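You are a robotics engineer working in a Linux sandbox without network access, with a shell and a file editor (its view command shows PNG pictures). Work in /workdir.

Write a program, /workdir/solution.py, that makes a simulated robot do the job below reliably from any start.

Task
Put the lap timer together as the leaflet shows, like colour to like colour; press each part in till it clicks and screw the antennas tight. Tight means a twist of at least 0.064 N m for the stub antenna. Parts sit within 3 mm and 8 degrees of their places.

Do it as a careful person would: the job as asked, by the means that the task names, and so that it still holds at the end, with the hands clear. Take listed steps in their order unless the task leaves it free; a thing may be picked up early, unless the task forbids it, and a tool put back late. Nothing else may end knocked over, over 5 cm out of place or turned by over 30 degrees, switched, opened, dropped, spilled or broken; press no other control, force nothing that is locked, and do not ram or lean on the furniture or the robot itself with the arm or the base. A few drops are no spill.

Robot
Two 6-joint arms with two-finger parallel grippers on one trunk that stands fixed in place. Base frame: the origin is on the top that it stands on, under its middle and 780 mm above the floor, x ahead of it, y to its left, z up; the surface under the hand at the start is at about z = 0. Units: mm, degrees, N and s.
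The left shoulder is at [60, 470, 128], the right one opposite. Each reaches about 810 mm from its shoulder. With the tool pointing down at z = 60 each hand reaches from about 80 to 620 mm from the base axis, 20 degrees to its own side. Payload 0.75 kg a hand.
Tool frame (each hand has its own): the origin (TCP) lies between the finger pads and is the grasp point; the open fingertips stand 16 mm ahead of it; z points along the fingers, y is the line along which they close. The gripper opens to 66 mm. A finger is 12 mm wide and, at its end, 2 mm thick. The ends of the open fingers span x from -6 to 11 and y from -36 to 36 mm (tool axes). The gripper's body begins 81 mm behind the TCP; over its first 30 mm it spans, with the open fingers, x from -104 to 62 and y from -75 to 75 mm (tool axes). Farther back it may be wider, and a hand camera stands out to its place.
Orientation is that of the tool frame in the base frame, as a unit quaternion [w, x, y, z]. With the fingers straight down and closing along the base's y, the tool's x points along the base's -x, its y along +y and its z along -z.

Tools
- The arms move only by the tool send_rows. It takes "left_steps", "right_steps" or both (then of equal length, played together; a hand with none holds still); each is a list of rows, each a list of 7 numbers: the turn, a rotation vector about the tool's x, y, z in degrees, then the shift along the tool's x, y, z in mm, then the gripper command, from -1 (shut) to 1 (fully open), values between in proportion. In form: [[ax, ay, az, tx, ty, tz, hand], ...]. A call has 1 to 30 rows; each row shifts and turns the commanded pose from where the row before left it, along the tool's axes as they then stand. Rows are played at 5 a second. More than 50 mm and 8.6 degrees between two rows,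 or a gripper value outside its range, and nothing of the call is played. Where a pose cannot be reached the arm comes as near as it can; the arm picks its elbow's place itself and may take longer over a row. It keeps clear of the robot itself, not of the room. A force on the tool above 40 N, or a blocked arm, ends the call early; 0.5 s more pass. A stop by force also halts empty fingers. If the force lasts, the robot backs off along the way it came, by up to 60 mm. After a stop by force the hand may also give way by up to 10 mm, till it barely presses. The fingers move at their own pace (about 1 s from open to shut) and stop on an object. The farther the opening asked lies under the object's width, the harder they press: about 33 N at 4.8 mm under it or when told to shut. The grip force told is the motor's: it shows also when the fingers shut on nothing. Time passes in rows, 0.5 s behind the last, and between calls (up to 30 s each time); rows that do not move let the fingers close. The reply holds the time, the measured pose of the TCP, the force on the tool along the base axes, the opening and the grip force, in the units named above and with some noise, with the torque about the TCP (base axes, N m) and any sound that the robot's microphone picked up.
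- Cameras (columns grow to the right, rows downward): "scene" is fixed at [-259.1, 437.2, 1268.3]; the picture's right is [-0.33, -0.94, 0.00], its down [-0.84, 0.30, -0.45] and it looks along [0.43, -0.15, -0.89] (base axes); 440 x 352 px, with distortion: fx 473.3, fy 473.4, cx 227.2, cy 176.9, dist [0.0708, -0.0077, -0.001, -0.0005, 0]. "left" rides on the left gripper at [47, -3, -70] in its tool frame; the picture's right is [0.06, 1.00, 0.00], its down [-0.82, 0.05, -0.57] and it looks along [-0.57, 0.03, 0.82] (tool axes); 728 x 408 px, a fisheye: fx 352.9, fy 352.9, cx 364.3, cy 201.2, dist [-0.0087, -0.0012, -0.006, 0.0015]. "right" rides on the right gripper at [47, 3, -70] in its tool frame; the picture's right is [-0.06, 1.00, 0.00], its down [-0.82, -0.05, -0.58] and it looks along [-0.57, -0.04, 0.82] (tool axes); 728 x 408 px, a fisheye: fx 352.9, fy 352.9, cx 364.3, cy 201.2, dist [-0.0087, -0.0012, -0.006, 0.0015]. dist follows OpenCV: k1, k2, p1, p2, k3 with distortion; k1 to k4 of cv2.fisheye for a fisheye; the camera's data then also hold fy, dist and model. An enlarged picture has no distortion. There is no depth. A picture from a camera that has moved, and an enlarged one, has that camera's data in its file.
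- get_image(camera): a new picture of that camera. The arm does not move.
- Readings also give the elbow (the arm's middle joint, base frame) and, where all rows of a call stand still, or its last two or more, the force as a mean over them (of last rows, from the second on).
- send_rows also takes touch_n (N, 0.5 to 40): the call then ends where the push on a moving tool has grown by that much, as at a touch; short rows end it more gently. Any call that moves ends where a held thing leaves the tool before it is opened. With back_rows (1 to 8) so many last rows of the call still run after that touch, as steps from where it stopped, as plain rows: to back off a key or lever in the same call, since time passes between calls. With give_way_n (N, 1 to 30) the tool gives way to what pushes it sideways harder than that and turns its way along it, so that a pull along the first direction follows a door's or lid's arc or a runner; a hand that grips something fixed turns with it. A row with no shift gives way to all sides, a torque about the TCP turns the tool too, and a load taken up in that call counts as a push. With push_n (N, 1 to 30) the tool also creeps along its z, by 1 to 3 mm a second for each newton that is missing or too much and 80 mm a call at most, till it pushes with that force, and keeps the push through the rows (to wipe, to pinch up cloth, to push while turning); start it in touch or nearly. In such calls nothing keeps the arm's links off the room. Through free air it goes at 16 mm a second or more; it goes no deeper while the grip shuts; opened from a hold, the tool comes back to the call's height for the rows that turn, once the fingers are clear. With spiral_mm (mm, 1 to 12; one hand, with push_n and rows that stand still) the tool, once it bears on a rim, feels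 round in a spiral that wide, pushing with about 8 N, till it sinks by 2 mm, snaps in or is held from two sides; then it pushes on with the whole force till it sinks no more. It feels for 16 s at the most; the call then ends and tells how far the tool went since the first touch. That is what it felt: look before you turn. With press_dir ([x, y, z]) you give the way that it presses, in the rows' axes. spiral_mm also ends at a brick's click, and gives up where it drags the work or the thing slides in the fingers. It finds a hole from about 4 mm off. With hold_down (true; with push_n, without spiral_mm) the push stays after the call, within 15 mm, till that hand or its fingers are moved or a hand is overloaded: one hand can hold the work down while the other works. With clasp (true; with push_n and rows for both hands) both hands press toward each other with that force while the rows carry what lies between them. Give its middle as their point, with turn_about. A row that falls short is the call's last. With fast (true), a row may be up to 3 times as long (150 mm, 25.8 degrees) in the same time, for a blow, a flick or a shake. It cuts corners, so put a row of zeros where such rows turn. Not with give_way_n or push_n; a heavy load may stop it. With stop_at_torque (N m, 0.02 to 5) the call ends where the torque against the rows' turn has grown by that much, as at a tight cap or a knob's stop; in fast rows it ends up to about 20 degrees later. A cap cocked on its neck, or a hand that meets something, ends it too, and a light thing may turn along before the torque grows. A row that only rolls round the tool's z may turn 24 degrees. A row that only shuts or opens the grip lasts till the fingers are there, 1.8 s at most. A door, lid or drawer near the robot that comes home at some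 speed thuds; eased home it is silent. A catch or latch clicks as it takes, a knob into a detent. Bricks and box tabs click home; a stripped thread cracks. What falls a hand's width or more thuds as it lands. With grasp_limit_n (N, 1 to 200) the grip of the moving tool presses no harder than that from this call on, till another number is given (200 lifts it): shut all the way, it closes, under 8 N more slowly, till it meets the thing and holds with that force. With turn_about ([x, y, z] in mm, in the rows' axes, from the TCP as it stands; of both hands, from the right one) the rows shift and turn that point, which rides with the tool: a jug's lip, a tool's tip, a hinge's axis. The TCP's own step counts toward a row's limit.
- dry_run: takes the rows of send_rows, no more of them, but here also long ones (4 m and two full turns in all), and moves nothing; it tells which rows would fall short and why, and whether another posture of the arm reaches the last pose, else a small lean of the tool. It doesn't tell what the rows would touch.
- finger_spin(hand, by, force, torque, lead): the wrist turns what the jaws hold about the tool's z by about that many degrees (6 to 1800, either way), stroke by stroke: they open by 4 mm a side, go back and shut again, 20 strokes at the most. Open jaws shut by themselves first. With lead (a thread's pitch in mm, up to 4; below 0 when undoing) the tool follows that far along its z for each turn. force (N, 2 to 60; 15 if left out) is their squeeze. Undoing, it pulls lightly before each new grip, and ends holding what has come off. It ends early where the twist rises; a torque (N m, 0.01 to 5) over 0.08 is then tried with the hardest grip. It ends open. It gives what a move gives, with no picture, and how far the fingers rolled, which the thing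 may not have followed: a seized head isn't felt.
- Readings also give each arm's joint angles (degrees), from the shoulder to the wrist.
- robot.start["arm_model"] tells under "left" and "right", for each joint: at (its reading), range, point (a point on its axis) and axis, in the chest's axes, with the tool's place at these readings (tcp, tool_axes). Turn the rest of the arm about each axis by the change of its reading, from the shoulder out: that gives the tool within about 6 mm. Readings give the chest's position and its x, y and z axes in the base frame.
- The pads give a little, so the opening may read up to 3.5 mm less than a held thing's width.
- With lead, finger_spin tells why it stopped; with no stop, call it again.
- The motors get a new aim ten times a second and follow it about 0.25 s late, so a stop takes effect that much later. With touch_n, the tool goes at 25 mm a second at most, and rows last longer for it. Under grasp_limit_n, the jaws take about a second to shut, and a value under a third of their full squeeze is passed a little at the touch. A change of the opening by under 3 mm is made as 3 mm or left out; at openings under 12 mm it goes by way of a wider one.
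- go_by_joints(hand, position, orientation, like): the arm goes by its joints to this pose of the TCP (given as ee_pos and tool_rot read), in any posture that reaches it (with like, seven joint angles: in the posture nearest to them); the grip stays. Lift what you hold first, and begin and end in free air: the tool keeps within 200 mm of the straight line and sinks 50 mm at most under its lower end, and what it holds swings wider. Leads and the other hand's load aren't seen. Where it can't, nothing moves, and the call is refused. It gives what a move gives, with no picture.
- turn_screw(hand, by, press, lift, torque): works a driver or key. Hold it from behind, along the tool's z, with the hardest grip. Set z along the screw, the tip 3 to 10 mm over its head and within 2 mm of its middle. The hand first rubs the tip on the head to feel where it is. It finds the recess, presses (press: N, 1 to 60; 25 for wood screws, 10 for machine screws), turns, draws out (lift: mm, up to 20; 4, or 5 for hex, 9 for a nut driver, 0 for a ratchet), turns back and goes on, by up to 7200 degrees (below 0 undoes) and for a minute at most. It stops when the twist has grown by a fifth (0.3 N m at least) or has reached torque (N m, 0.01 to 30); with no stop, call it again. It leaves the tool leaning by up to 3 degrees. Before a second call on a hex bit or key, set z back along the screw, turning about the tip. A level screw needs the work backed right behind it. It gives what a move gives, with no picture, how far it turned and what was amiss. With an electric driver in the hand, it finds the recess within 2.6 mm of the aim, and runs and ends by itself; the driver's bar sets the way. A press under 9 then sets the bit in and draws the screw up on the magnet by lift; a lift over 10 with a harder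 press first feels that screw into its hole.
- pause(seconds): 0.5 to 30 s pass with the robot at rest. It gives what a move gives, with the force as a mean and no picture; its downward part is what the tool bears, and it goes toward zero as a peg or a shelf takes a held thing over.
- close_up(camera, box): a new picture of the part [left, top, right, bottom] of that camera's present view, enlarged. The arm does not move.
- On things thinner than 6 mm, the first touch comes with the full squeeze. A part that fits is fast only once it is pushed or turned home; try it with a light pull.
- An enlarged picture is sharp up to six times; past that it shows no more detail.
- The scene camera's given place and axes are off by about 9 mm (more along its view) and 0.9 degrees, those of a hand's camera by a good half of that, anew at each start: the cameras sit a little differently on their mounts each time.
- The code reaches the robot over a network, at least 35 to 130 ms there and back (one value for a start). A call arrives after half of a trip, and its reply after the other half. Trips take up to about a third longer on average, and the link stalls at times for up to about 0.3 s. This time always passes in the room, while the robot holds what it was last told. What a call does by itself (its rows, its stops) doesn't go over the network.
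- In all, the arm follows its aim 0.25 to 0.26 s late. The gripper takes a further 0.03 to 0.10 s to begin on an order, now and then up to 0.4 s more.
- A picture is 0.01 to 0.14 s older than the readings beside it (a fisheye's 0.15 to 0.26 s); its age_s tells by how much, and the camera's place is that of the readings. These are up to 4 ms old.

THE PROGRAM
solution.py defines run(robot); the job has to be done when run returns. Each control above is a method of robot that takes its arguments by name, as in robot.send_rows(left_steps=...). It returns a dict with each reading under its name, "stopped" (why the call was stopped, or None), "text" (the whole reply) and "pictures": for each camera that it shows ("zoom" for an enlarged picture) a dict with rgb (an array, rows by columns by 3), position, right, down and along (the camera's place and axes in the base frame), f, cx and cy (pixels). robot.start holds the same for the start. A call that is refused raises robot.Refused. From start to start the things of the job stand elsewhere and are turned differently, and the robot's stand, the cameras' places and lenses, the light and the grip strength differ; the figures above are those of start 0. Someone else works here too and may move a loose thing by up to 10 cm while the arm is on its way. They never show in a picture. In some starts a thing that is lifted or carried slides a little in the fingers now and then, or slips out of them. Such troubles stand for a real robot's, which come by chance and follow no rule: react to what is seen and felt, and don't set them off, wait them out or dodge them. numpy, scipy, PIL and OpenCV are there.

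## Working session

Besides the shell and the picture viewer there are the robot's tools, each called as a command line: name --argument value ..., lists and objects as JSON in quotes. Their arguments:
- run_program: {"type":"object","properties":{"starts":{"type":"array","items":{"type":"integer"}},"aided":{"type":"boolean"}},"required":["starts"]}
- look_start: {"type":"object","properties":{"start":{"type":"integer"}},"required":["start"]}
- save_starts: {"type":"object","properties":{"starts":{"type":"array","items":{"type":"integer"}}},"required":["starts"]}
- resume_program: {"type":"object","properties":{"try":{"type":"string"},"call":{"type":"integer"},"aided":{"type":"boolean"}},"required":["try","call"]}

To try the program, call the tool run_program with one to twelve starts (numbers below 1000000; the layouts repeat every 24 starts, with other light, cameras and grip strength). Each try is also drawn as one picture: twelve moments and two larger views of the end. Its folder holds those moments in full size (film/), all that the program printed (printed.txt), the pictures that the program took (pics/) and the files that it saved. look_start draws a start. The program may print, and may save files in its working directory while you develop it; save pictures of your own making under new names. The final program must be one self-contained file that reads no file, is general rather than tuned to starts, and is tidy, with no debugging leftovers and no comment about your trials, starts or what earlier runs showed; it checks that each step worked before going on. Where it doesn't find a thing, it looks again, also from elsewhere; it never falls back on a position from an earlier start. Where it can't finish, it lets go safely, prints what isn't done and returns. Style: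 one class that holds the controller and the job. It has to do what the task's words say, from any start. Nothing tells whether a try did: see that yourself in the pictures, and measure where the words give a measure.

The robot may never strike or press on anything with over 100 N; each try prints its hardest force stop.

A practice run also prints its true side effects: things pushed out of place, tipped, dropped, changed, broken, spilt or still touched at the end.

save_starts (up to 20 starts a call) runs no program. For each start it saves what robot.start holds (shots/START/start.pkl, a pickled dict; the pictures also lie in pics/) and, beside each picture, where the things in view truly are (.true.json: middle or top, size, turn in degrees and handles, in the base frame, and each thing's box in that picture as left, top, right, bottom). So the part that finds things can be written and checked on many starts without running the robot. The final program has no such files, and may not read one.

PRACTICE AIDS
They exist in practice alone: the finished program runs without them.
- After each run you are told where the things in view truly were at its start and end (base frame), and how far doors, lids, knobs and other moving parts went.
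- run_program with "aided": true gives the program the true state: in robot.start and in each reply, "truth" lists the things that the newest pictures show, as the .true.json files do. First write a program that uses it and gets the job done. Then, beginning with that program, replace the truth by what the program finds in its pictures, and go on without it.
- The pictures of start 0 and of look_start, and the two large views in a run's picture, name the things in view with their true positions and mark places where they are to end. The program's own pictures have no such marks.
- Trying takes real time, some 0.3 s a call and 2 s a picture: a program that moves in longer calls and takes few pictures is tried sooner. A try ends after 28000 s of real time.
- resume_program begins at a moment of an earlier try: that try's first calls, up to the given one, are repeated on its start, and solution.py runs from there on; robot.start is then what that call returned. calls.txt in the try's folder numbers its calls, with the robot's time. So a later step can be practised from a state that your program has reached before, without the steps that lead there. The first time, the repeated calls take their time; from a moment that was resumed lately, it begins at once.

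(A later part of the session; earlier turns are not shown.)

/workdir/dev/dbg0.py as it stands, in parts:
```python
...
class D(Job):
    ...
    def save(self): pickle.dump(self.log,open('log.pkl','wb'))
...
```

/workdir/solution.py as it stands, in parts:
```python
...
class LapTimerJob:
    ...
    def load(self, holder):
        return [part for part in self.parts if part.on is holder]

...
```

run_program --starts '[180,4815,4816,4817,4818,4819,4821,4822,4823,4824,4825]'

```text
start 180: the program ran to its end; ended at 1017 s after 689 calls; force stops 0; side effects: none; picture: runs/067_start180/film.png
truly, at the start (base frame, mm): red receiver card middle [181.0, 64.0, 24.0], turned -97.0 degrees; yellow receiver card middle [191.0, 155.0, 24.0], turned -97.0 degrees; green receiver card middle [175.0, 18.0, 24.0], turned -97.0 degrees; blue receiver card middle [186.0, 110.0, 24.0], turned -97.0 degrees; processor card middle [233.0, 123.0, 24.0], turned -97.0 degrees; round beeper middle [493.0, 49.0, 11.0], turned 167.0 degrees; purple cell middle [288.0, 123.0, 22.0], turned -97.0 degrees; purple cell middle [291.0, -35.0, 18.0], turned -83.0 degrees; timer hood middle [234.0, 498.0, 32.0], turned -96.0 degrees; stub antenna middle [350.0, 137.0, 39.0], turned -97.0 degrees; stub antenna middle [345.0, 91.0, 39.0], turned -97.0 degrees; stub antenna middle [340.0, 45.0, 39.0], turned -97.0 degrees; stub antenna middle [334.0, 0.0, 39.0], turned -97.0 degrees; timer leaflet middle [528.0, 350.0, 133.0], turned -81.0 degrees; charger start key middle [501.0, -473.0, 42.0], slid to -0.0 (shut 0.0, open 2.0); charger mode dial middle [509.0, -534.0, 49.0], turned to 0.0 degrees (shut 0.0, open 270.0)
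truly, at the end (base frame, mm): red receiver card middle [313.0, 354.0, 32.0], turned -92.0 degrees; yellow receiver card middle [312.0, 316.0, 31.0], turned 88.0 degrees; green receiver card middle [311.0, 279.0, 32.0], turned -91.0 degrees; blue receiver card middle [310.0, 240.0, 32.0], turned -91.0 degrees; processor card middle [278.0, 325.0, 31.0], turned -91.0 degrees; round beeper middle [278.0, 247.0, 23.0], turned 157.0 degrees; purple cell middle [242.0, 338.0, 23.0], turned -91.0 degrees; purple cell middle [240.0, 260.0, 23.0], turned -91.0 degrees; timer hood middle [276.0, 298.0, 43.0], turned -92.0 degrees; stub antenna middle [357.0, 362.0, 63.0], turned -92.0 degrees; stub antenna middle [356.0, 318.0, 63.0], turned -106.0 degrees; stub antenna middle [355.0, 274.0, 63.0], turned -107.0 degrees; stub antenna middle [353.0, 230.0, 63.0], turned -106.0 degrees; timer leaflet middle [528.0, 350.0, 133.0], turned -81.0 degrees; spare motor middle [312.0, -453.0, 20.0], turned -35.0 degrees; spare motor middle [305.0, -497.0, 20.0], turned -110.0 degrees
truly, parts that move: charger start key slides from 0 (shut) to 2 (open) mm: -0 at the start, -0 to -0 on the way, -0 at the end; charger mode dial turns from 0 (shut) to 270 (open) degrees: 0 at the start, 0 to 0 on the way, 0 at the end
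The lap timer is put together.

start 4815: the program ran to its end; ended at 1015 s after 668 calls; force stops 0; side effects: none; picture: runs/067_start4815/film.png
truly, at the start (base frame, mm): red receiver card middle [193.0, 42.0, 24.0], turned -90.0 degrees; yellow receiver card middle [193.0, 134.0, 24.0], turned -90.0 degrees; green receiver card middle [193.0, -4.0, 24.0], turned -90.0 degrees; blue receiver card middle [193.0, 88.0, 24.0], turned -90.0 degrees; processor card middle [239.0, 107.0, 24.0], turned -90.0 degrees; round beeper middle [412.0, 256.0, 11.0], turned 37.0 degrees; purple cell middle [146.0, -28.0, 9.0], turned -62.0 degrees; purple cell middle [414.0, 26.0, 9.0], turned 83.0 degrees; timer hood middle [311.0, 534.0, 32.0], turned -15.0 degrees; stub antenna middle [353.0, 134.0, 39.0], turned -90.0 degrees; stub antenna middle [353.0, 88.0, 39.0], turned -90.0 degrees; stub antenna middle [353.0, 42.0, 39.0], turned -90.0 degrees; stub antenna middle [353.0, -4.0, 39.0], turned -90.0 degrees; timer parts rack middle [272.0, 65.0, 10.0], turned -90.0 degrees; flight battery middle [367.0, -250.0, 19.0], turned -90.0 degrees; timer base middle [297.0, 290.0, 18.0], turned -90.0 degrees
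truly, at the end (base frame, mm): red receiver card middle [304.0, 360.0, 31.0], turned -90.0 degrees; yellow receiver card middle [303.0, 322.0, 32.0], turned -91.0 degrees; green receiver card middle [302.0, 284.0, 32.0], turned -90.0 degrees; blue receiver card middle [303.0, 246.0, 32.0], turned -90.0 degrees; processor card middle [269.0, 330.0, 31.0], turned -91.0 degrees; round beeper middle [270.0, 252.0, 23.0], turned 21.0 degrees; purple cell middle [233.0, 342.0, 23.0], turned -91.0 degrees; purple cell middle [233.0, 264.0, 23.0], turned -91.0 degrees; timer hood middle [268.0, 303.0, 43.0], turned -90.0 degrees; stub antenna middle [347.0, 369.0, 63.0], turned -60.0 degrees; stub antenna middle [347.0, 325.0, 63.0], turned -96.0 degrees; stub antenna middle [347.0, 281.0, 63.0], turned -138.0 degrees; stub antenna middle [346.0, 237.0, 63.0], turned -130.0 degrees; spare motor middle [311.0, -453.0, 20.0], turned -35.0 degrees; spare motor middle [305.0, -497.0, 20.0], turned -110.0 degrees; flight battery middle [367.0, -350.0, 19.0], turned -90.0 degrees
The lap timer is put together.

start 4816: the program ran to its end; ended at 964 s after 662 calls; force stops 0; side effects: none; picture: runs/067_start4816/film.png
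truly, at the start (base frame, mm): red receiver card middle [182.0, 57.0, 24.0], turned -89.0 degrees; yellow receiver card middle [180.0, 149.0, 24.0], turned -89.0 degrees; green receiver card middle [183.0, 11.0, 24.0], turned -89.0 degrees; blue receiver card middle [181.0, 103.0, 24.0], turned -89.0 degrees; processor card middle [226.0, 123.0, 24.0], turned -89.0 degrees; round beeper middle [501.0, 73.0, 11.0], turned 114.0 degrees; purple cell middle [400.0, 153.0, 9.0], turned -101.0 degrees; purple cell middle [168.0, 212.0, 9.0], turned -167.0 degrees; timer hood middle [295.0, 548.0, 32.0], turned 81.0 degrees; stub antenna middle [340.0, 152.0, 39.0], turned -89.0 degrees; stub antenna middle [341.0, 106.0, 39.0], turned -89.0 degrees; stub antenna middle [342.0, 60.0, 39.0], turned -89.0 degrees; stub antenna middle [343.0, 14.0, 39.0], turned -89.0 degrees; timer parts rack middle [260.0, 81.0, 10.0], turned -89.0 degrees; anticlockwise spare propeller middle [482.0, -191.0, 4.0], turned -90.0 degrees; flight battery middle [367.0, -250.0, 19.0], turned -90.0 degrees
truly, at the end (base frame, mm): red receiver card middle [306.0, 354.0, 32.0], turned -90.0 degrees; yellow receiver card middle [306.0, 317.0, 31.0], turned -89.0 degrees; green receiver card middle [307.0, 278.0, 32.0], turned -89.0 degrees; blue receiver card middle [307.0, 241.0, 31.0], turned -90.0 degrees; processor card middle [271.0, 324.0, 31.0], turned -89.0 degrees; purple cell middle [237.0, 258.0, 23.0], turned -89.0 degrees; purple cell middle [236.0, 336.0, 23.0], turned -90.0 degrees; timer hood middle [271.0, 297.0, 43.0], turned 91.0 degrees; stub antenna middle [350.0, 364.0, 63.0], turned -52.0 degrees; stub antenna middle [350.0, 320.0, 63.0], turned -81.0 degrees;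 stub antenna middle [351.0, 276.0, 63.0], turned -103.0 degrees; stub antenna middle [351.0, 232.0, 63.0], turned -130.0 degrees; spare motor middle [311.0, -453.0, 20.0], turned -35.0 degrees; spare motor middle [305.0, -497.0, 20.0], turned -110.0 degrees; flight battery middle [367.0, -350.0, 19.0], turned -90.0 degrees; teal battery's plug middle [367.0, -392.0, 5.0], turned -90.0 degrees
The lap timer is put together.

start 4817: the program ran to its end; ended at 1035 s after 699 calls; force stops 0; side effects: none; picture: runs/067_start4817/film.png
truly, at the start (base frame, mm): red receiver card middle [193.0, 42.0, 24.0], turned -90.0 degrees; yellow receiver card middle [193.0, 134.0, 24.0], turned -90.0 degrees; green receiver card middle [193.0, -4.0, 24.0], turned -90.0 degrees; blue receiver card middle [193.0, 88.0, 24.0], turned -90.0 degrees; processor card middle [238.0, 107.0, 24.0], turned -90.0 degrees; round beeper middle [240.0, 15.0, 16.0], turned -90.0 degrees; purple cell middle [270.0, 138.0, 22.0], turned -87.0 degrees; purple cell middle [410.0, 0.0, 9.0], turned -157.0 degrees; timer hood middle [273.0, 477.0, 32.0], turned 7.0 degrees; stub antenna middle [353.0, 134.0, 39.0], turned -90.0 degrees; stub antenna middle [353.0, 88.0, 39.0], turned -90.0 degrees; stub antenna middle [353.0, 42.0, 39.0], turned -90.0 degrees; stub antenna middle [353.0, -4.0, 39.0], turned -90.0 degrees; timer parts rack middle [272.0, 65.0, 10.0], turned -90.0 degrees; timer base middle [297.0, 290.0, 18.0], turned -90.0 degrees; flight battery middle [367.0, -250.0, 19.0], turned -90.0 degrees
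truly, at the end (base frame, mm): red receiver card middle [305.0, 360.0, 31.0], turned -88.0 degrees; yellow receiver card middle [307.0, 322.0, 31.0], turned -88.0 degrees; green receiver card middle [308.0, 284.0, 32.0], turned -87.0 degrees; blue receiver card middle [309.0, 246.0, 31.0], turned -88.0 degrees; processor card middle [272.0, 329.0, 31.0], turned -88.0 degrees; round beeper middle [277.0, 251.0, 23.0], turned -76.0 degrees; purple cell middle [238.0, 262.0, 23.0], turned -88.0 degrees; purple cell middle [236.0, 340.0, 23.0], turned -88.0 degrees; timer hood middle [272.0, 302.0, 43.0], turned -88.0 degrees; stub antenna middle [349.0, 370.0, 63.0], turned -58.0 degrees; stub antenna middle [350.0, 326.0, 63.0], turned -111.0 degrees; stub antenna middle [352.0, 282.0, 63.0], turned -97.0 degrees; stub antenna middle [353.0, 239.0, 63.0], turned -137.0 degrees; spare motor middle [312.0, -453.0, 20.0], turned -35.0 degrees; spare motor middle [305.0, -497.0, 20.0], turned -110.0 degrees; flight battery middle [367.0, -350.0, 19.0], turned -90.0 degrees
The lap timer is put together.

start 4818: the program ran to its end; ended at 1026 s after 660 calls; force stops 0; side effects: none; picture: runs/067_start4818/film.png
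truly, at the start (base frame, mm): red receiver card middle [164.0, 45.0, 24.0], turned -91.0 degrees; yellow receiver card middle [166.0, 137.0, 24.0], turned -91.0 degrees; green receiver card middle [164.0, -1.0, 24.0], turned -91.0 degrees; blue receiver card middle [165.0, 91.0, 24.0], turned -91.0 degrees; processor card middle [211.0, 109.0, 24.0], turned -91.0 degrees; round beeper middle [410.0, 228.0, 11.0], turned 167.0 degrees; purple cell middle [149.0, 267.0, 9.0], turned 40.0 degrees; purple cell middle [309.0, -53.0, 9.0], turned 174.0 degrees; timer hood middle [298.0, 511.0, 32.0], turned -51.0 degrees; stub antenna middle [326.0, 134.0, 39.0], turned -91.0 degrees; stub antenna middle [325.0, 88.0, 39.0], turned -91.0 degrees; stub antenna middle [324.0, 42.0, 39.0], turned -91.0 degrees; stub antenna middle [324.0, -4.0, 39.0], turned -91.0 degrees; timer parts rack middle [243.0, 67.0, 10.0], turned -91.0 degrees; timer leaflet middle [567.0, 273.0, 133.0], turned -97.0 degrees; timer base middle [297.0, 290.0, 18.0], turned -90.0 degrees
truly, at the end (base frame, mm): yellow receiver card middle [306.0, 316.0, 32.0], turned -90.0 degrees; blue receiver card middle [306.0, 240.0, 32.0], turned -89.0 degrees; processor card middle [271.0, 324.0, 31.0], turned -90.0 degrees; round beeper middle [275.0, 246.0, 23.0], turned -38.0 degrees; purple cell middle [236.0, 335.0, 23.0], turned -90.0 degrees; purple cell middle [236.0, 257.0, 23.0], turned -90.0 degrees; timer hood middle [271.0, 297.0, 43.0], turned -90.0 degrees; stub antenna middle [350.0, 363.0, 63.0], turned -82.0 degrees; stub antenna middle [350.0, 319.0, 63.0], turned -89.0 degrees; stub antenna middle [350.0, 275.0, 63.0], turned -90.0 degrees; stub antenna middle [351.0, 231.0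, 63.0], turned -104.0 degrees; spare motor middle [311.0, -453.0, 20.0], turned -35.0 degrees; spare motor middle [305.0, -497.0, 20.0], turned -110.0 degrees; flight battery middle [367.0, -350.0, 19.0], turned -90.0 degrees; teal battery's plug middle [367.0, -392.0, 5.0], turned -90.0 degrees; spare parts tray middle [277.0, -505.0, 9.0], turned -90.0 degrees
The lap timer is put together.

start 4819: the program ran to its end; ended at 1066 s after 717 calls; force stops 0; side effects: none; picture: runs/067_start4819/film.png
truly, at the start (base frame, mm): red receiver card middle [243.0, 42.0, 24.0], turned -90.0 degrees; yellow receiver card middle [243.0, 134.0, 24.0], turned -90.0 degrees; green receiver card middle [243.0, -4.0, 24.0], turned -90.0 degrees; blue receiver card middle [243.0, 88.0, 24.0], turned -90.0 degrees; processor card middle [289.0, 107.0, 24.0], turned -90.0 degrees; round beeper middle [470.0, 43.0, 11.0], turned -174.0 degrees; purple cell middle [194.0, 119.0, 9.0], turned -103.0 degrees; purple cell middle [459.0, 167.0, 9.0], turned 98.0 degrees; timer hood middle [355.0, 489.0, 32.0], turned 148.0 degrees; stub antenna middle [403.0, 134.0, 39.0], turned -90.0 degrees; stub antenna middle [403.0, 88.0, 39.0], turned -90.0 degrees; stub antenna middle [403.0, 42.0, 39.0], turned -90.0 degrees; stub antenna middle [403.0, -4.0, 39.0], turned -90.0 degrees; timer parts rack middle [322.0, 65.0, 10.0], turned -90.0 degrees; flight battery middle [417.0, -250.0, 19.0], turned -90.0 degrees; timer base middle [347.0, 290.0, 18.0], turned -90.0 degrees
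truly, at the end (base frame, mm): red receiver card middle [361.0, 353.0, 31.0], turned -91.0 degrees; yellow receiver card middle [361.0, 315.0, 31.0], turned -90.0 degrees; green receiver card middle [360.0, 277.0, 31.0], turned -91.0 degrees; blue receiver card middle [360.0, 239.0, 31.0], turned -91.0 degrees; processor card middle [326.0, 323.0, 31.0], turned -91.0 degrees; purple cell middle [290.0, 258.0, 23.0], turned -91.0 degrees; purple cell middle [291.0, 336.0, 23.0], turned -91.0 degrees; timer hood middle [325.0, 296.0, 43.0], turned 89.0 degrees; stub antenna middle [405.0, 361.0, 63.0], turned -68.0 degrees; stub antenna middle [405.0, 317.0, 63.0], turned -135.0 degrees; stub antenna middle [404.0, 273.0, 63.0], turned -105.0 degrees; stub antenna middle [403.0, 229.0, 63.0], turned -136.0 degrees; spare motor middle [361.0, -453.0, 20.0], turned -35.0 degrees; spare motor middle [355.0, -497.0, 20.0], turned -110.0 degrees; spare arm middle [289.0, -505.0, 5.0], turned -90.0 degrees; spare arm middle [317.0, -505.0, 5.0], turned -90.0 degrees
Trouble: the cell is not where it was.
The lap timer is put together.

start 4821: the program ran to its end; ended at 1032 s after 713 calls; force stops 0; side effects: none; picture: runs/067_start4821/film.png
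truly, at the start (base frame, mm): red receiver card middle [208.0, 49.0, 24.0], turned -87.0 degrees; yellow receiver card middle [203.0, 141.0, 24.0], turned -87.0 degrees; green receiver card middle [211.0, 3.0, 24.0], turned -87.0 degrees; blue receiver card middle [206.0, 95.0, 24.0], turned -87.0 degrees; processor card middle [250.0, 116.0, 24.0], turned -87.0 degrees; round beeper middle [154.0, 234.0, 11.0], turned 70.0 degrees; purple cell middle [442.0, 24.0, 9.0], turned -99.0 degrees; purple cell middle [156.0, 94.0, 9.0], turned -91.0 degrees; timer hood middle [298.0, 543.0, 32.0], turned -76.0 degrees; stub antenna middle [363.0, 149.0, 39.0], turned -87.0 degrees; stub antenna middle [365.0, 103.0, 39.0], turned -87.0 degrees; stub antenna middle [368.0, 58.0, 39.0], turned -87.0 degrees; stub antenna middle [370.0, 12.0, 39.0], turned -87.0 degrees; timer base middle [297.0, 290.0, 18.0], turned -90.0 degrees; timer parts rack middle [285.0, 76.0, 10.0], turned -87.0 degrees; timer leaflet middle [575.0, 314.0, 133.0], turned -74.0 degrees
truly, at the end (base frame, mm): red receiver card middle [308.0, 356.0, 31.0], turned -88.0 degrees; yellow receiver card middle [308.0, 318.0, 32.0], turned -89.0 degrees; green receiver card middle [309.0, 280.0, 32.0], turned -88.0 degrees; blue receiver card middle [310.0, 242.0, 31.0], turned -88.0 degrees; processor card middle [274.0, 325.0, 31.0], turned -89.0 degrees; round beeper middle [278.0, 247.0, 23.0], turned 88.0 degrees; purple cell middle [238.0, 336.0, 23.0], turned -88.0 degrees; purple cell middle [240.0, 258.0, 23.0], turned -88.0 degrees; timer hood middle [274.0, 298.0, 43.0], turned -89.0 degrees; stub antenna middle [351.0, 366.0, 63.0], turned -89.0 degrees; stub antenna middle [352.0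, 322.0, 63.0], turned -99.0 degrees; stub antenna middle [353.0, 278.0, 63.0], turned -90.0 degrees; stub antenna middle [354.0, 234.0, 63.0], turned -128.0 degrees; spare motor middle [311.0, -453.0, 20.0], turned -35.0 degrees; spare motor middle [305.0, -497.0, 20.0], turned -110.0 degrees; flight battery middle [367.0, -350.0, 19.0], turned -90.0 degrees
The lap timer is put together.

start 4822: the program ran to its end; ended at 1118 s after 756 calls; force stops 0; side effects: none; picture: runs/067_start4822/film.png
truly, at the start (base frame, mm): red receiver card middle [261.0, 65.0, 24.0], turned -92.0 degrees; yellow receiver card middle [264.0, 157.0, 24.0], turned -92.0 degrees; green receiver card middle [259.0, 19.0, 24.0], turned -92.0 degrees; blue receiver card middle [262.0, 111.0, 24.0], turned -92.0 degrees; processor card middle [309.0, 128.0, 24.0], turned -92.0 degrees; round beeper middle [564.0, 86.0, 11.0], turned -19.0 degrees; purple cell middle [335.0, 413.0, 9.0], turned -33.0 degrees; purple cell middle [199.0, 109.0, 9.0], turned 79.0 degrees; timer hood middle [325.0, 532.0, 32.0], turned -179.0 degrees; stub antenna middle [424.0, 150.0, 39.0], turned -92.0 degrees; stub antenna middle [422.0, 104.0, 39.0], turned -92.0 degrees; stub antenna middle [420.0, 58.0, 39.0], turned -92.0 degrees; stub antenna middle [418.0, 12.0, 39.0], turned -92.0 degrees; spare motor middle [355.0, -497.0, 20.0], turned -110.0 degrees; spare motor middle [362.0, -453.0, 20.0], turned -35.0 degrees; spare motor middle [357.0, -540.0, 20.0], turned -90.0 degrees
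truly, at the end (base frame, mm): red receiver card middle [361.0, 351.0, 31.0], turned -89.0 degrees; yellow receiver card middle [362.0, 313.0, 32.0], turned -89.0 degrees; green receiver card middle [363.0, 275.0, 32.0], turned -89.0 degrees; blue receiver card middle [364.0, 237.0, 32.0], turned -89.0 degrees; processor card middle [328.0, 320.0, 31.0], turned -89.0 degrees; purple cell middle [292.0, 331.0, 23.0], turned -89.0 degrees; purple cell middle [293.0, 253.0, 23.0], turned -89.0 degrees; timer hood middle [327.0, 293.0, 43.0], turned 91.0 degrees; stub antenna middle [405.0, 361.0, 63.0], turned -63.0 degrees; stub antenna middle [406.0, 317.0, 63.0], turned -89.0 degrees; stub antenna middle [407.0, 273.0, 63.0], turned -89.0 degrees; stub antenna middle [408.0, 229.0, 63.0], turned -127.0 degrees; spare motor middle [362.0, -453.0, 20.0], turned -35.0 degrees; spare motor middle [355.0, -497.0, 20.0], turned -110.0 degrees; spare arm middle [289.0, -505.0, 5.0], turned -90.0 degrees; spare arm middle [317.0, -505.0, 5.0], turned -90.0 degrees
The lap timer is put together.

start 4823: the program ran to its end; ended at 981 s after 651 calls; force stops 0; side effects: none; picture: runs/067_start4823/film.png
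truly, at the start (base frame, mm): red receiver card middle [152.0, 47.0, 24.0], turned -86.0 degrees; yellow receiver card middle [146.0, 138.0, 24.0], turned -86.0 degrees; green receiver card middle [155.0, 1.0, 24.0], turned -86.0 degrees; blue receiver card middle [149.0, 93.0, 24.0], turned -86.0 degrees; processor card middle [193.0, 115.0, 24.0], turned -86.0 degrees; round beeper middle [201.0, 23.0, 16.0], turned -86.0 degrees; purple cell middle [266.0, 22.0, 22.0], turned -36.0 degrees; purple cell middle [402.0, 139.0, 9.0], turned 79.0 degrees; timer hood middle [310.0, 500.0, 32.0], turned 92.0 degrees; stub antenna middle [306.0, 149.0, 39.0], turned -86.0 degrees; stub antenna middle [309.0, 103.0, 39.0], turned -86.0 degrees; stub antenna middle [312.0, 58.0, 39.0], turned -86.0 degrees; stub antenna middle [315.0, 12.0, 39.0], turned -86.0 degrees; timer parts rack middle [229.0, 75.0, 10.0], turned -86.0 degrees; flight battery middle [367.0, -250.0, 19.0], turned -90.0 degrees; timer base middle [297.0, 290.0, 18.0], turned -90.0 degrees
truly, at the end (base frame, mm): red receiver card middle [308.0, 354.0, 32.0], turned -92.0 degrees; yellow receiver card middle [307.0, 316.0, 32.0], turned -92.0 degrees; green receiver card middle [306.0, 278.0, 32.0], turned -91.0 degrees; blue receiver card middle [305.0, 240.0, 32.0], turned -90.0 degrees; processor card middle [272.0, 324.0, 31.0], turned -91.0 degrees; round beeper middle [273.0, 246.0, 23.0], turned -57.0 degrees; purple cell middle [235.0, 259.0, 23.0], turned -91.0 degrees; purple cell middle [237.0, 337.0, 23.0], turned -92.0 degrees; timer hood middle [271.0, 297.0, 43.0], turned 89.0 degrees; stub antenna middle [352.0, 362.0, 63.0], turned -61.0 degrees; stub antenna middle [351.0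, 318.0, 63.0], turned -106.0 degrees; stub antenna middle [350.0, 274.0, 63.0], turned -106.0 degrees; stub antenna middle [349.0, 230.0, 63.0], turned -91.0 degrees; spare motor middle [311.0, -453.0, 20.0], turned -35.0 degrees; spare motor middle [305.0, -497.0, 20.0], turned -110.0 degrees; flight battery middle [367.0, -350.0, 19.0], turned -90.0 degrees
The lap timer is put together.

start 4824: the program ran to its end; ended at 1002 s after 680 calls; force stops 0; side effects: none; picture: runs/067_start4824/film.png
truly, at the start (base frame, mm): red receiver card middle [207.0, 48.0, 24.0], turned -91.0 degrees; yellow receiver card middle [209.0, 140.0, 24.0], turned -91.0 degrees; green receiver card middle [206.0, 2.0, 24.0], turned -91.0 degrees; blue receiver card middle [208.0, 94.0, 24.0], turned -91.0 degrees; processor card middle [254.0, 112.0, 24.0], turned -91.0 degrees; round beeper middle [148.0, -3.0, 11.0], turned 21.0 degrees; purple cell middle [345.0, 155.0, 22.0], turned 111.0 degrees; purple cell middle [166.0, 174.0, 9.0], turned -117.0 degrees; timer hood middle [314.0, 584.0, 32.0], turned 0.0 degrees; stub antenna middle [369.0, 137.0, 39.0], turned -91.0 degrees; stub antenna middle [368.0, 91.0, 39.0], turned -91.0 degrees; stub antenna middle [367.0, 45.0, 39.0], turned -91.0 degrees; stub antenna middle [366.0, -1.0, 39.0], turned -91.0 degrees; timer parts rack middle [286.0, 69.0, 10.0], turned -91.0 degrees; anticlockwise spare propeller middle [482.0, -191.0, 4.0], turned -90.0 degrees; flight battery middle [367.0, -250.0, 19.0], turned -90.0 degrees
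truly, at the end (base frame, mm): red receiver card middle [304.0, 356.0, 31.0], turned -88.0 degrees; yellow receiver card middle [304.0, 318.0, 32.0], turned -89.0 degrees; green receiver card middle [305.0, 280.0, 31.0], turned -88.0 degrees; blue receiver card middle [306.0, 242.0, 32.0], turned -88.0 degrees; processor card middle [269.0, 325.0, 31.0], turned -89.0 degrees; round beeper middle [274.0, 248.0, 23.0], turned 7.0 degrees; purple cell middle [234.0, 337.0, 23.0], turned -89.0 degrees; purple cell middle [236.0, 259.0, 23.0], turned -89.0 degrees; timer hood middle [270.0, 299.0, 43.0], turned -89.0 degrees; stub antenna middle [347.0, 366.0, 63.0], turned -33.0 degrees; stub antenna middle [348.0, 322.0, 63.0], turned -83.0 degrees; stub antenna middle [349.0, 278.0, 63.0], turned -78.0 degrees; stub antenna middle [350.0, 234.0, 63.0], turned -92.0 degrees; spare motor middle [311.0, -453.0, 20.0], turned -35.0 degrees; spare motor middle [305.0, -497.0, 20.0], turned -110.0 degrees; flight battery middle [367.0, -350.0, 19.0], turned -90.0 degrees
The lap timer is put together.

start 4825: the program ran to its end; ended at 969 s after 666 calls; force stops 1, the hardest at 44 N; side effects: none; picture: runs/067_start4825/film.png
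truly, at the start (base frame, mm): red receiver card middle [158.0, 64.0, 24.0], turned -92.0 degrees; yellow receiver card middle [160.0, 156.0, 24.0], turned -92.0 degrees; green receiver card middle [156.0, 18.0, 24.0], turned -92.0 degrees; blue receiver card middle [159.0, 110.0, 24.0], turned -92.0 degrees; processor card middle [205.0, 128.0, 24.0], turned -92.0 degrees; round beeper middle [158.0, -29.0, 11.0], turned -13.0 degrees; purple cell middle [446.0, 24.0, 9.0], turned -39.0 degrees; purple cell middle [263.0, 94.0, 22.0], turned -169.0 degrees; timer hood middle [249.0, 506.0, 32.0], turned -93.0 degrees; stub antenna middle [320.0, 152.0, 39.0], turned -92.0 degrees; stub antenna middle [319.0, 106.0, 39.0], turned -92.0 degrees; stub antenna middle [318.0, 60.0, 39.0], turned -92.0 degrees; stub antenna middle [316.0, 14.0, 39.0], turned -92.0 degrees; timer parts rack middle [237.0, 85.0, 10.0], turned -92.0 degrees; timer leaflet middle [566.0, 394.0, 133.0], turned -89.0 degrees; timer base middle [297.0, 290.0, 18.0], turned -90.0 degrees
truly, at the end (base frame, mm): red receiver card middle [304.0, 356.0, 32.0], turned -90.0 degrees; yellow receiver card middle [306.0, 318.0, 32.0], turned -89.0 degrees; blue receiver card middle [307.0, 242.0, 32.0], turned -88.0 degrees; processor card middle [271.0, 325.0, 31.0], turned -89.0 degrees; round beeper middle [275.0, 248.0, 23.0], turned -46.0 degrees; purple cell middle [237.0, 259.0, 23.0], turned -88.0 degrees; purple cell middle [235.0, 337.0, 23.0], turned -89.0 degrees; timer hood middle [271.0, 298.0, 43.0], turned -89.0 degrees; stub antenna middle [348.0, 366.0, 63.0], turned -50.0 degrees; stub antenna middle [349.0, 322.0, 63.0], turned -79.0 degrees; stub antenna middle [351.0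, 278.0, 63.0], turned -103.0 degrees; stub antenna middle [352.0, 234.0, 63.0], turned -103.0 degrees; spare motor middle [312.0, -453.0, 20.0], turned -35.0 degrees; spare motor middle [305.0, -497.0, 20.0], turned -110.0 degrees; flight battery middle [367.0, -350.0, 19.0], turned -90.0 degrees; timer leaflet middle [566.0, 394.0, 133.0], turned -89.0 degrees
Trouble: the cell is not where it was.
The lap timer is put together.
```

```bash
cd /workdir; cmp solution.py runs/067_start4825/solution.py && echo same; timeout 60 python3 - <<'E'
from PIL import Image, ImageDraw
import glob, json, numpy as np
runs=sorted(glob.glob('runs/067_start*'))
S=330
im=Image.new('RGB',(S*6,S*4))
for k,r in enumerate(runs):
    fs=sorted(glob.glob(r+'/pics/*_zoom.json'))
    P=[json.load(open(f))['position'] for f in fs]
    h=next(i for i,p in enumerate(P) if i>25 and p[1]>440 and i>len(P)*0.4 and not any(q[1]<120 and q[2]<110 for q in P[i:i+8]))
    j=max(i for i in range(h) if 200<P[i][1]<400 and P[i][2]>115)
    a=Image.open(fs[j][:-5]+'.png').convert('RGB').resize((S,S)); ImageDraw.Draw(a).text((4,4),r[14:],fill=(255,255,0))
    im.paste(a,((k%6)*S,(k//6)*2*S))
    b=Image.open(sorted(glob.glob(r+'/film/*.png'))[-1]).convert('RGB'); b.thumbnail((S,S))
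    im.paste(b,((k%6)*S,((k//6)*2+1)*S))
im.save('dev/m067.png')
E
```

```text
same
```

View /workdir/dev/m067.png

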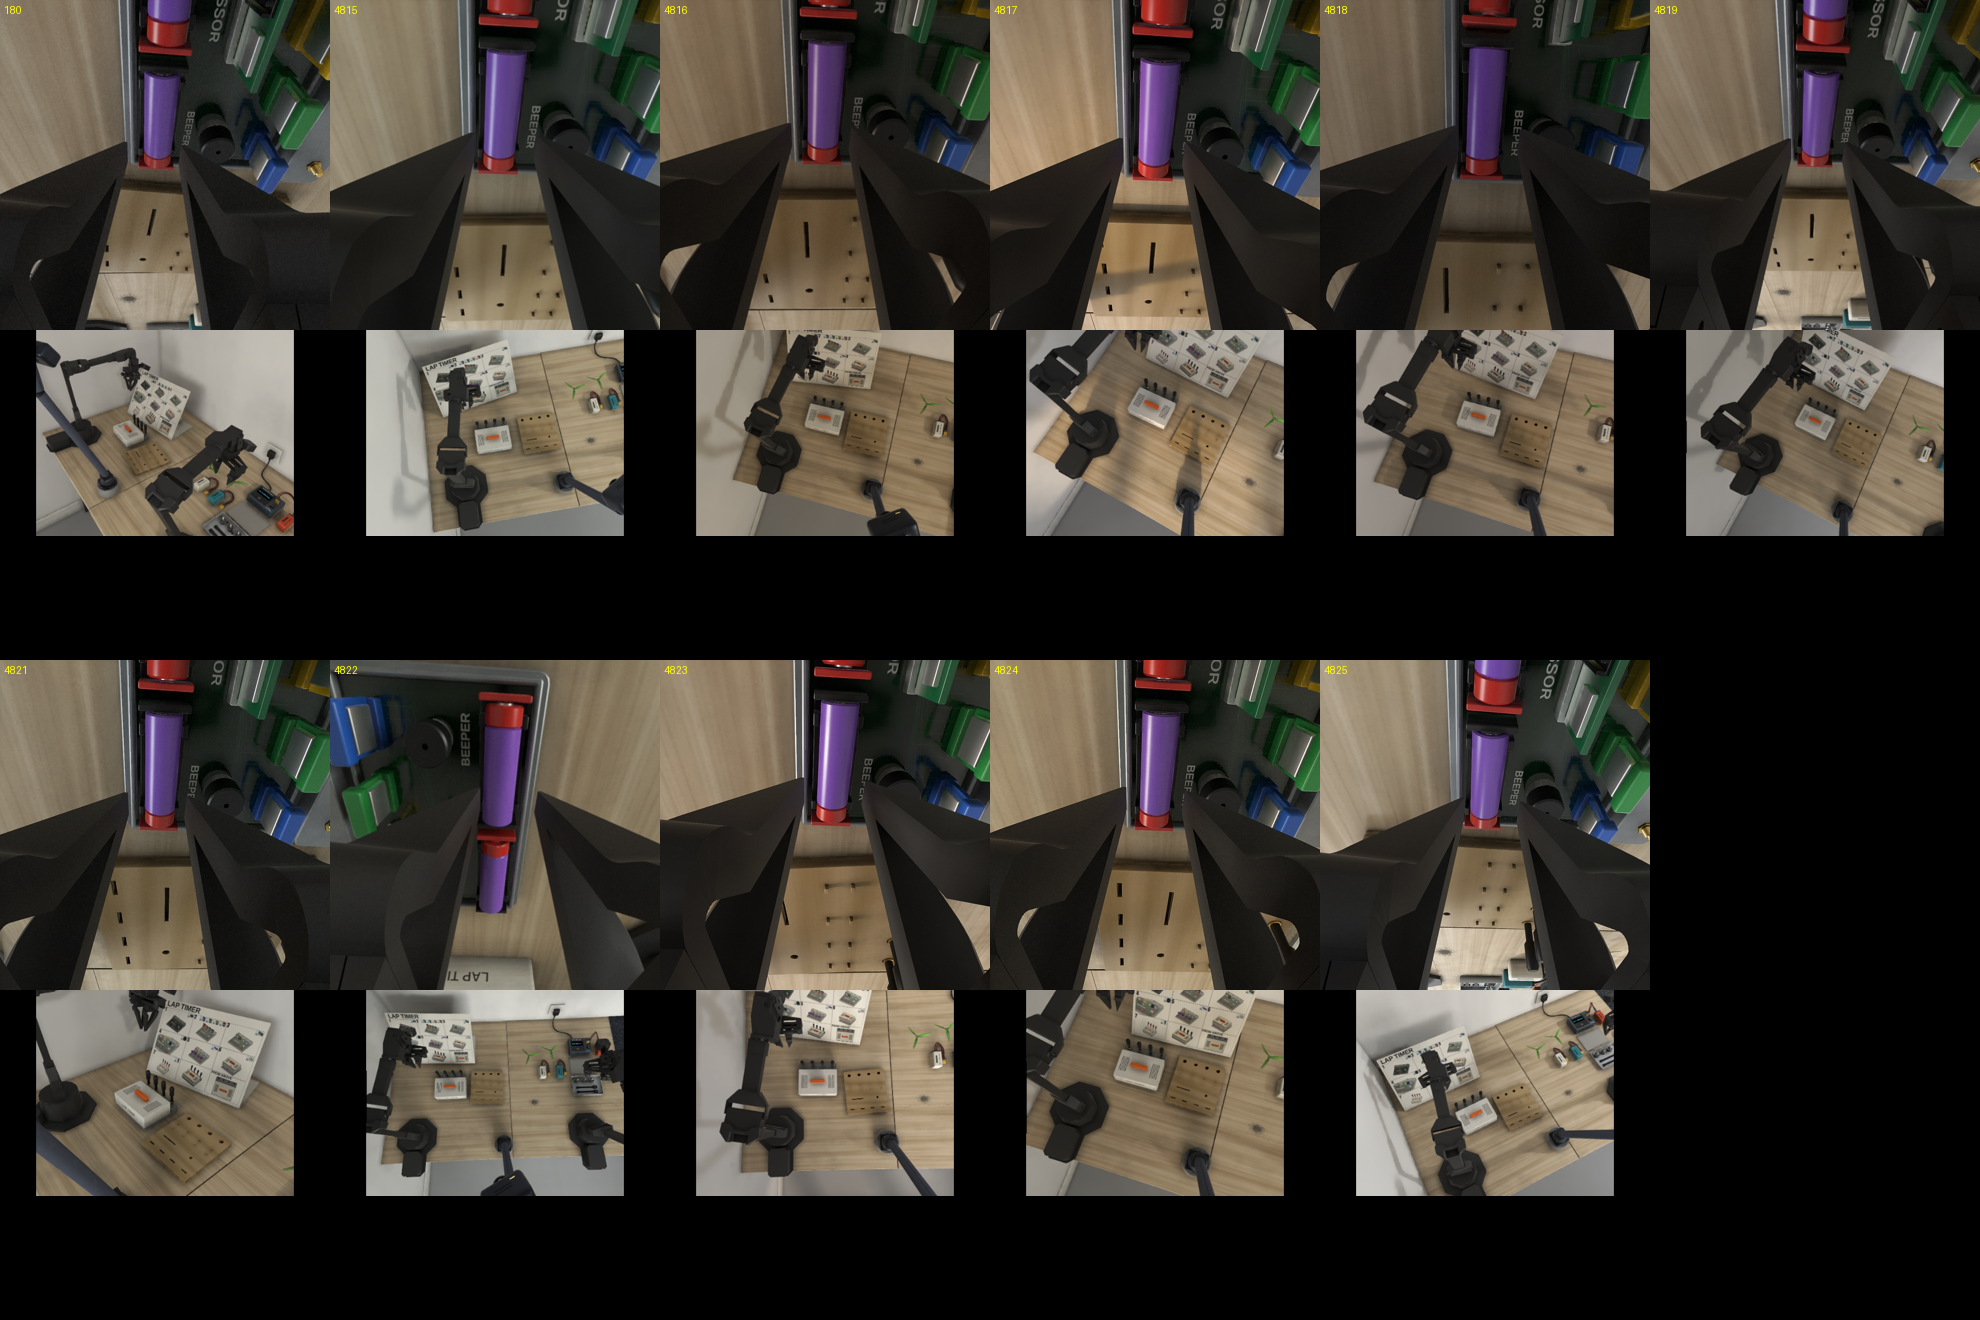

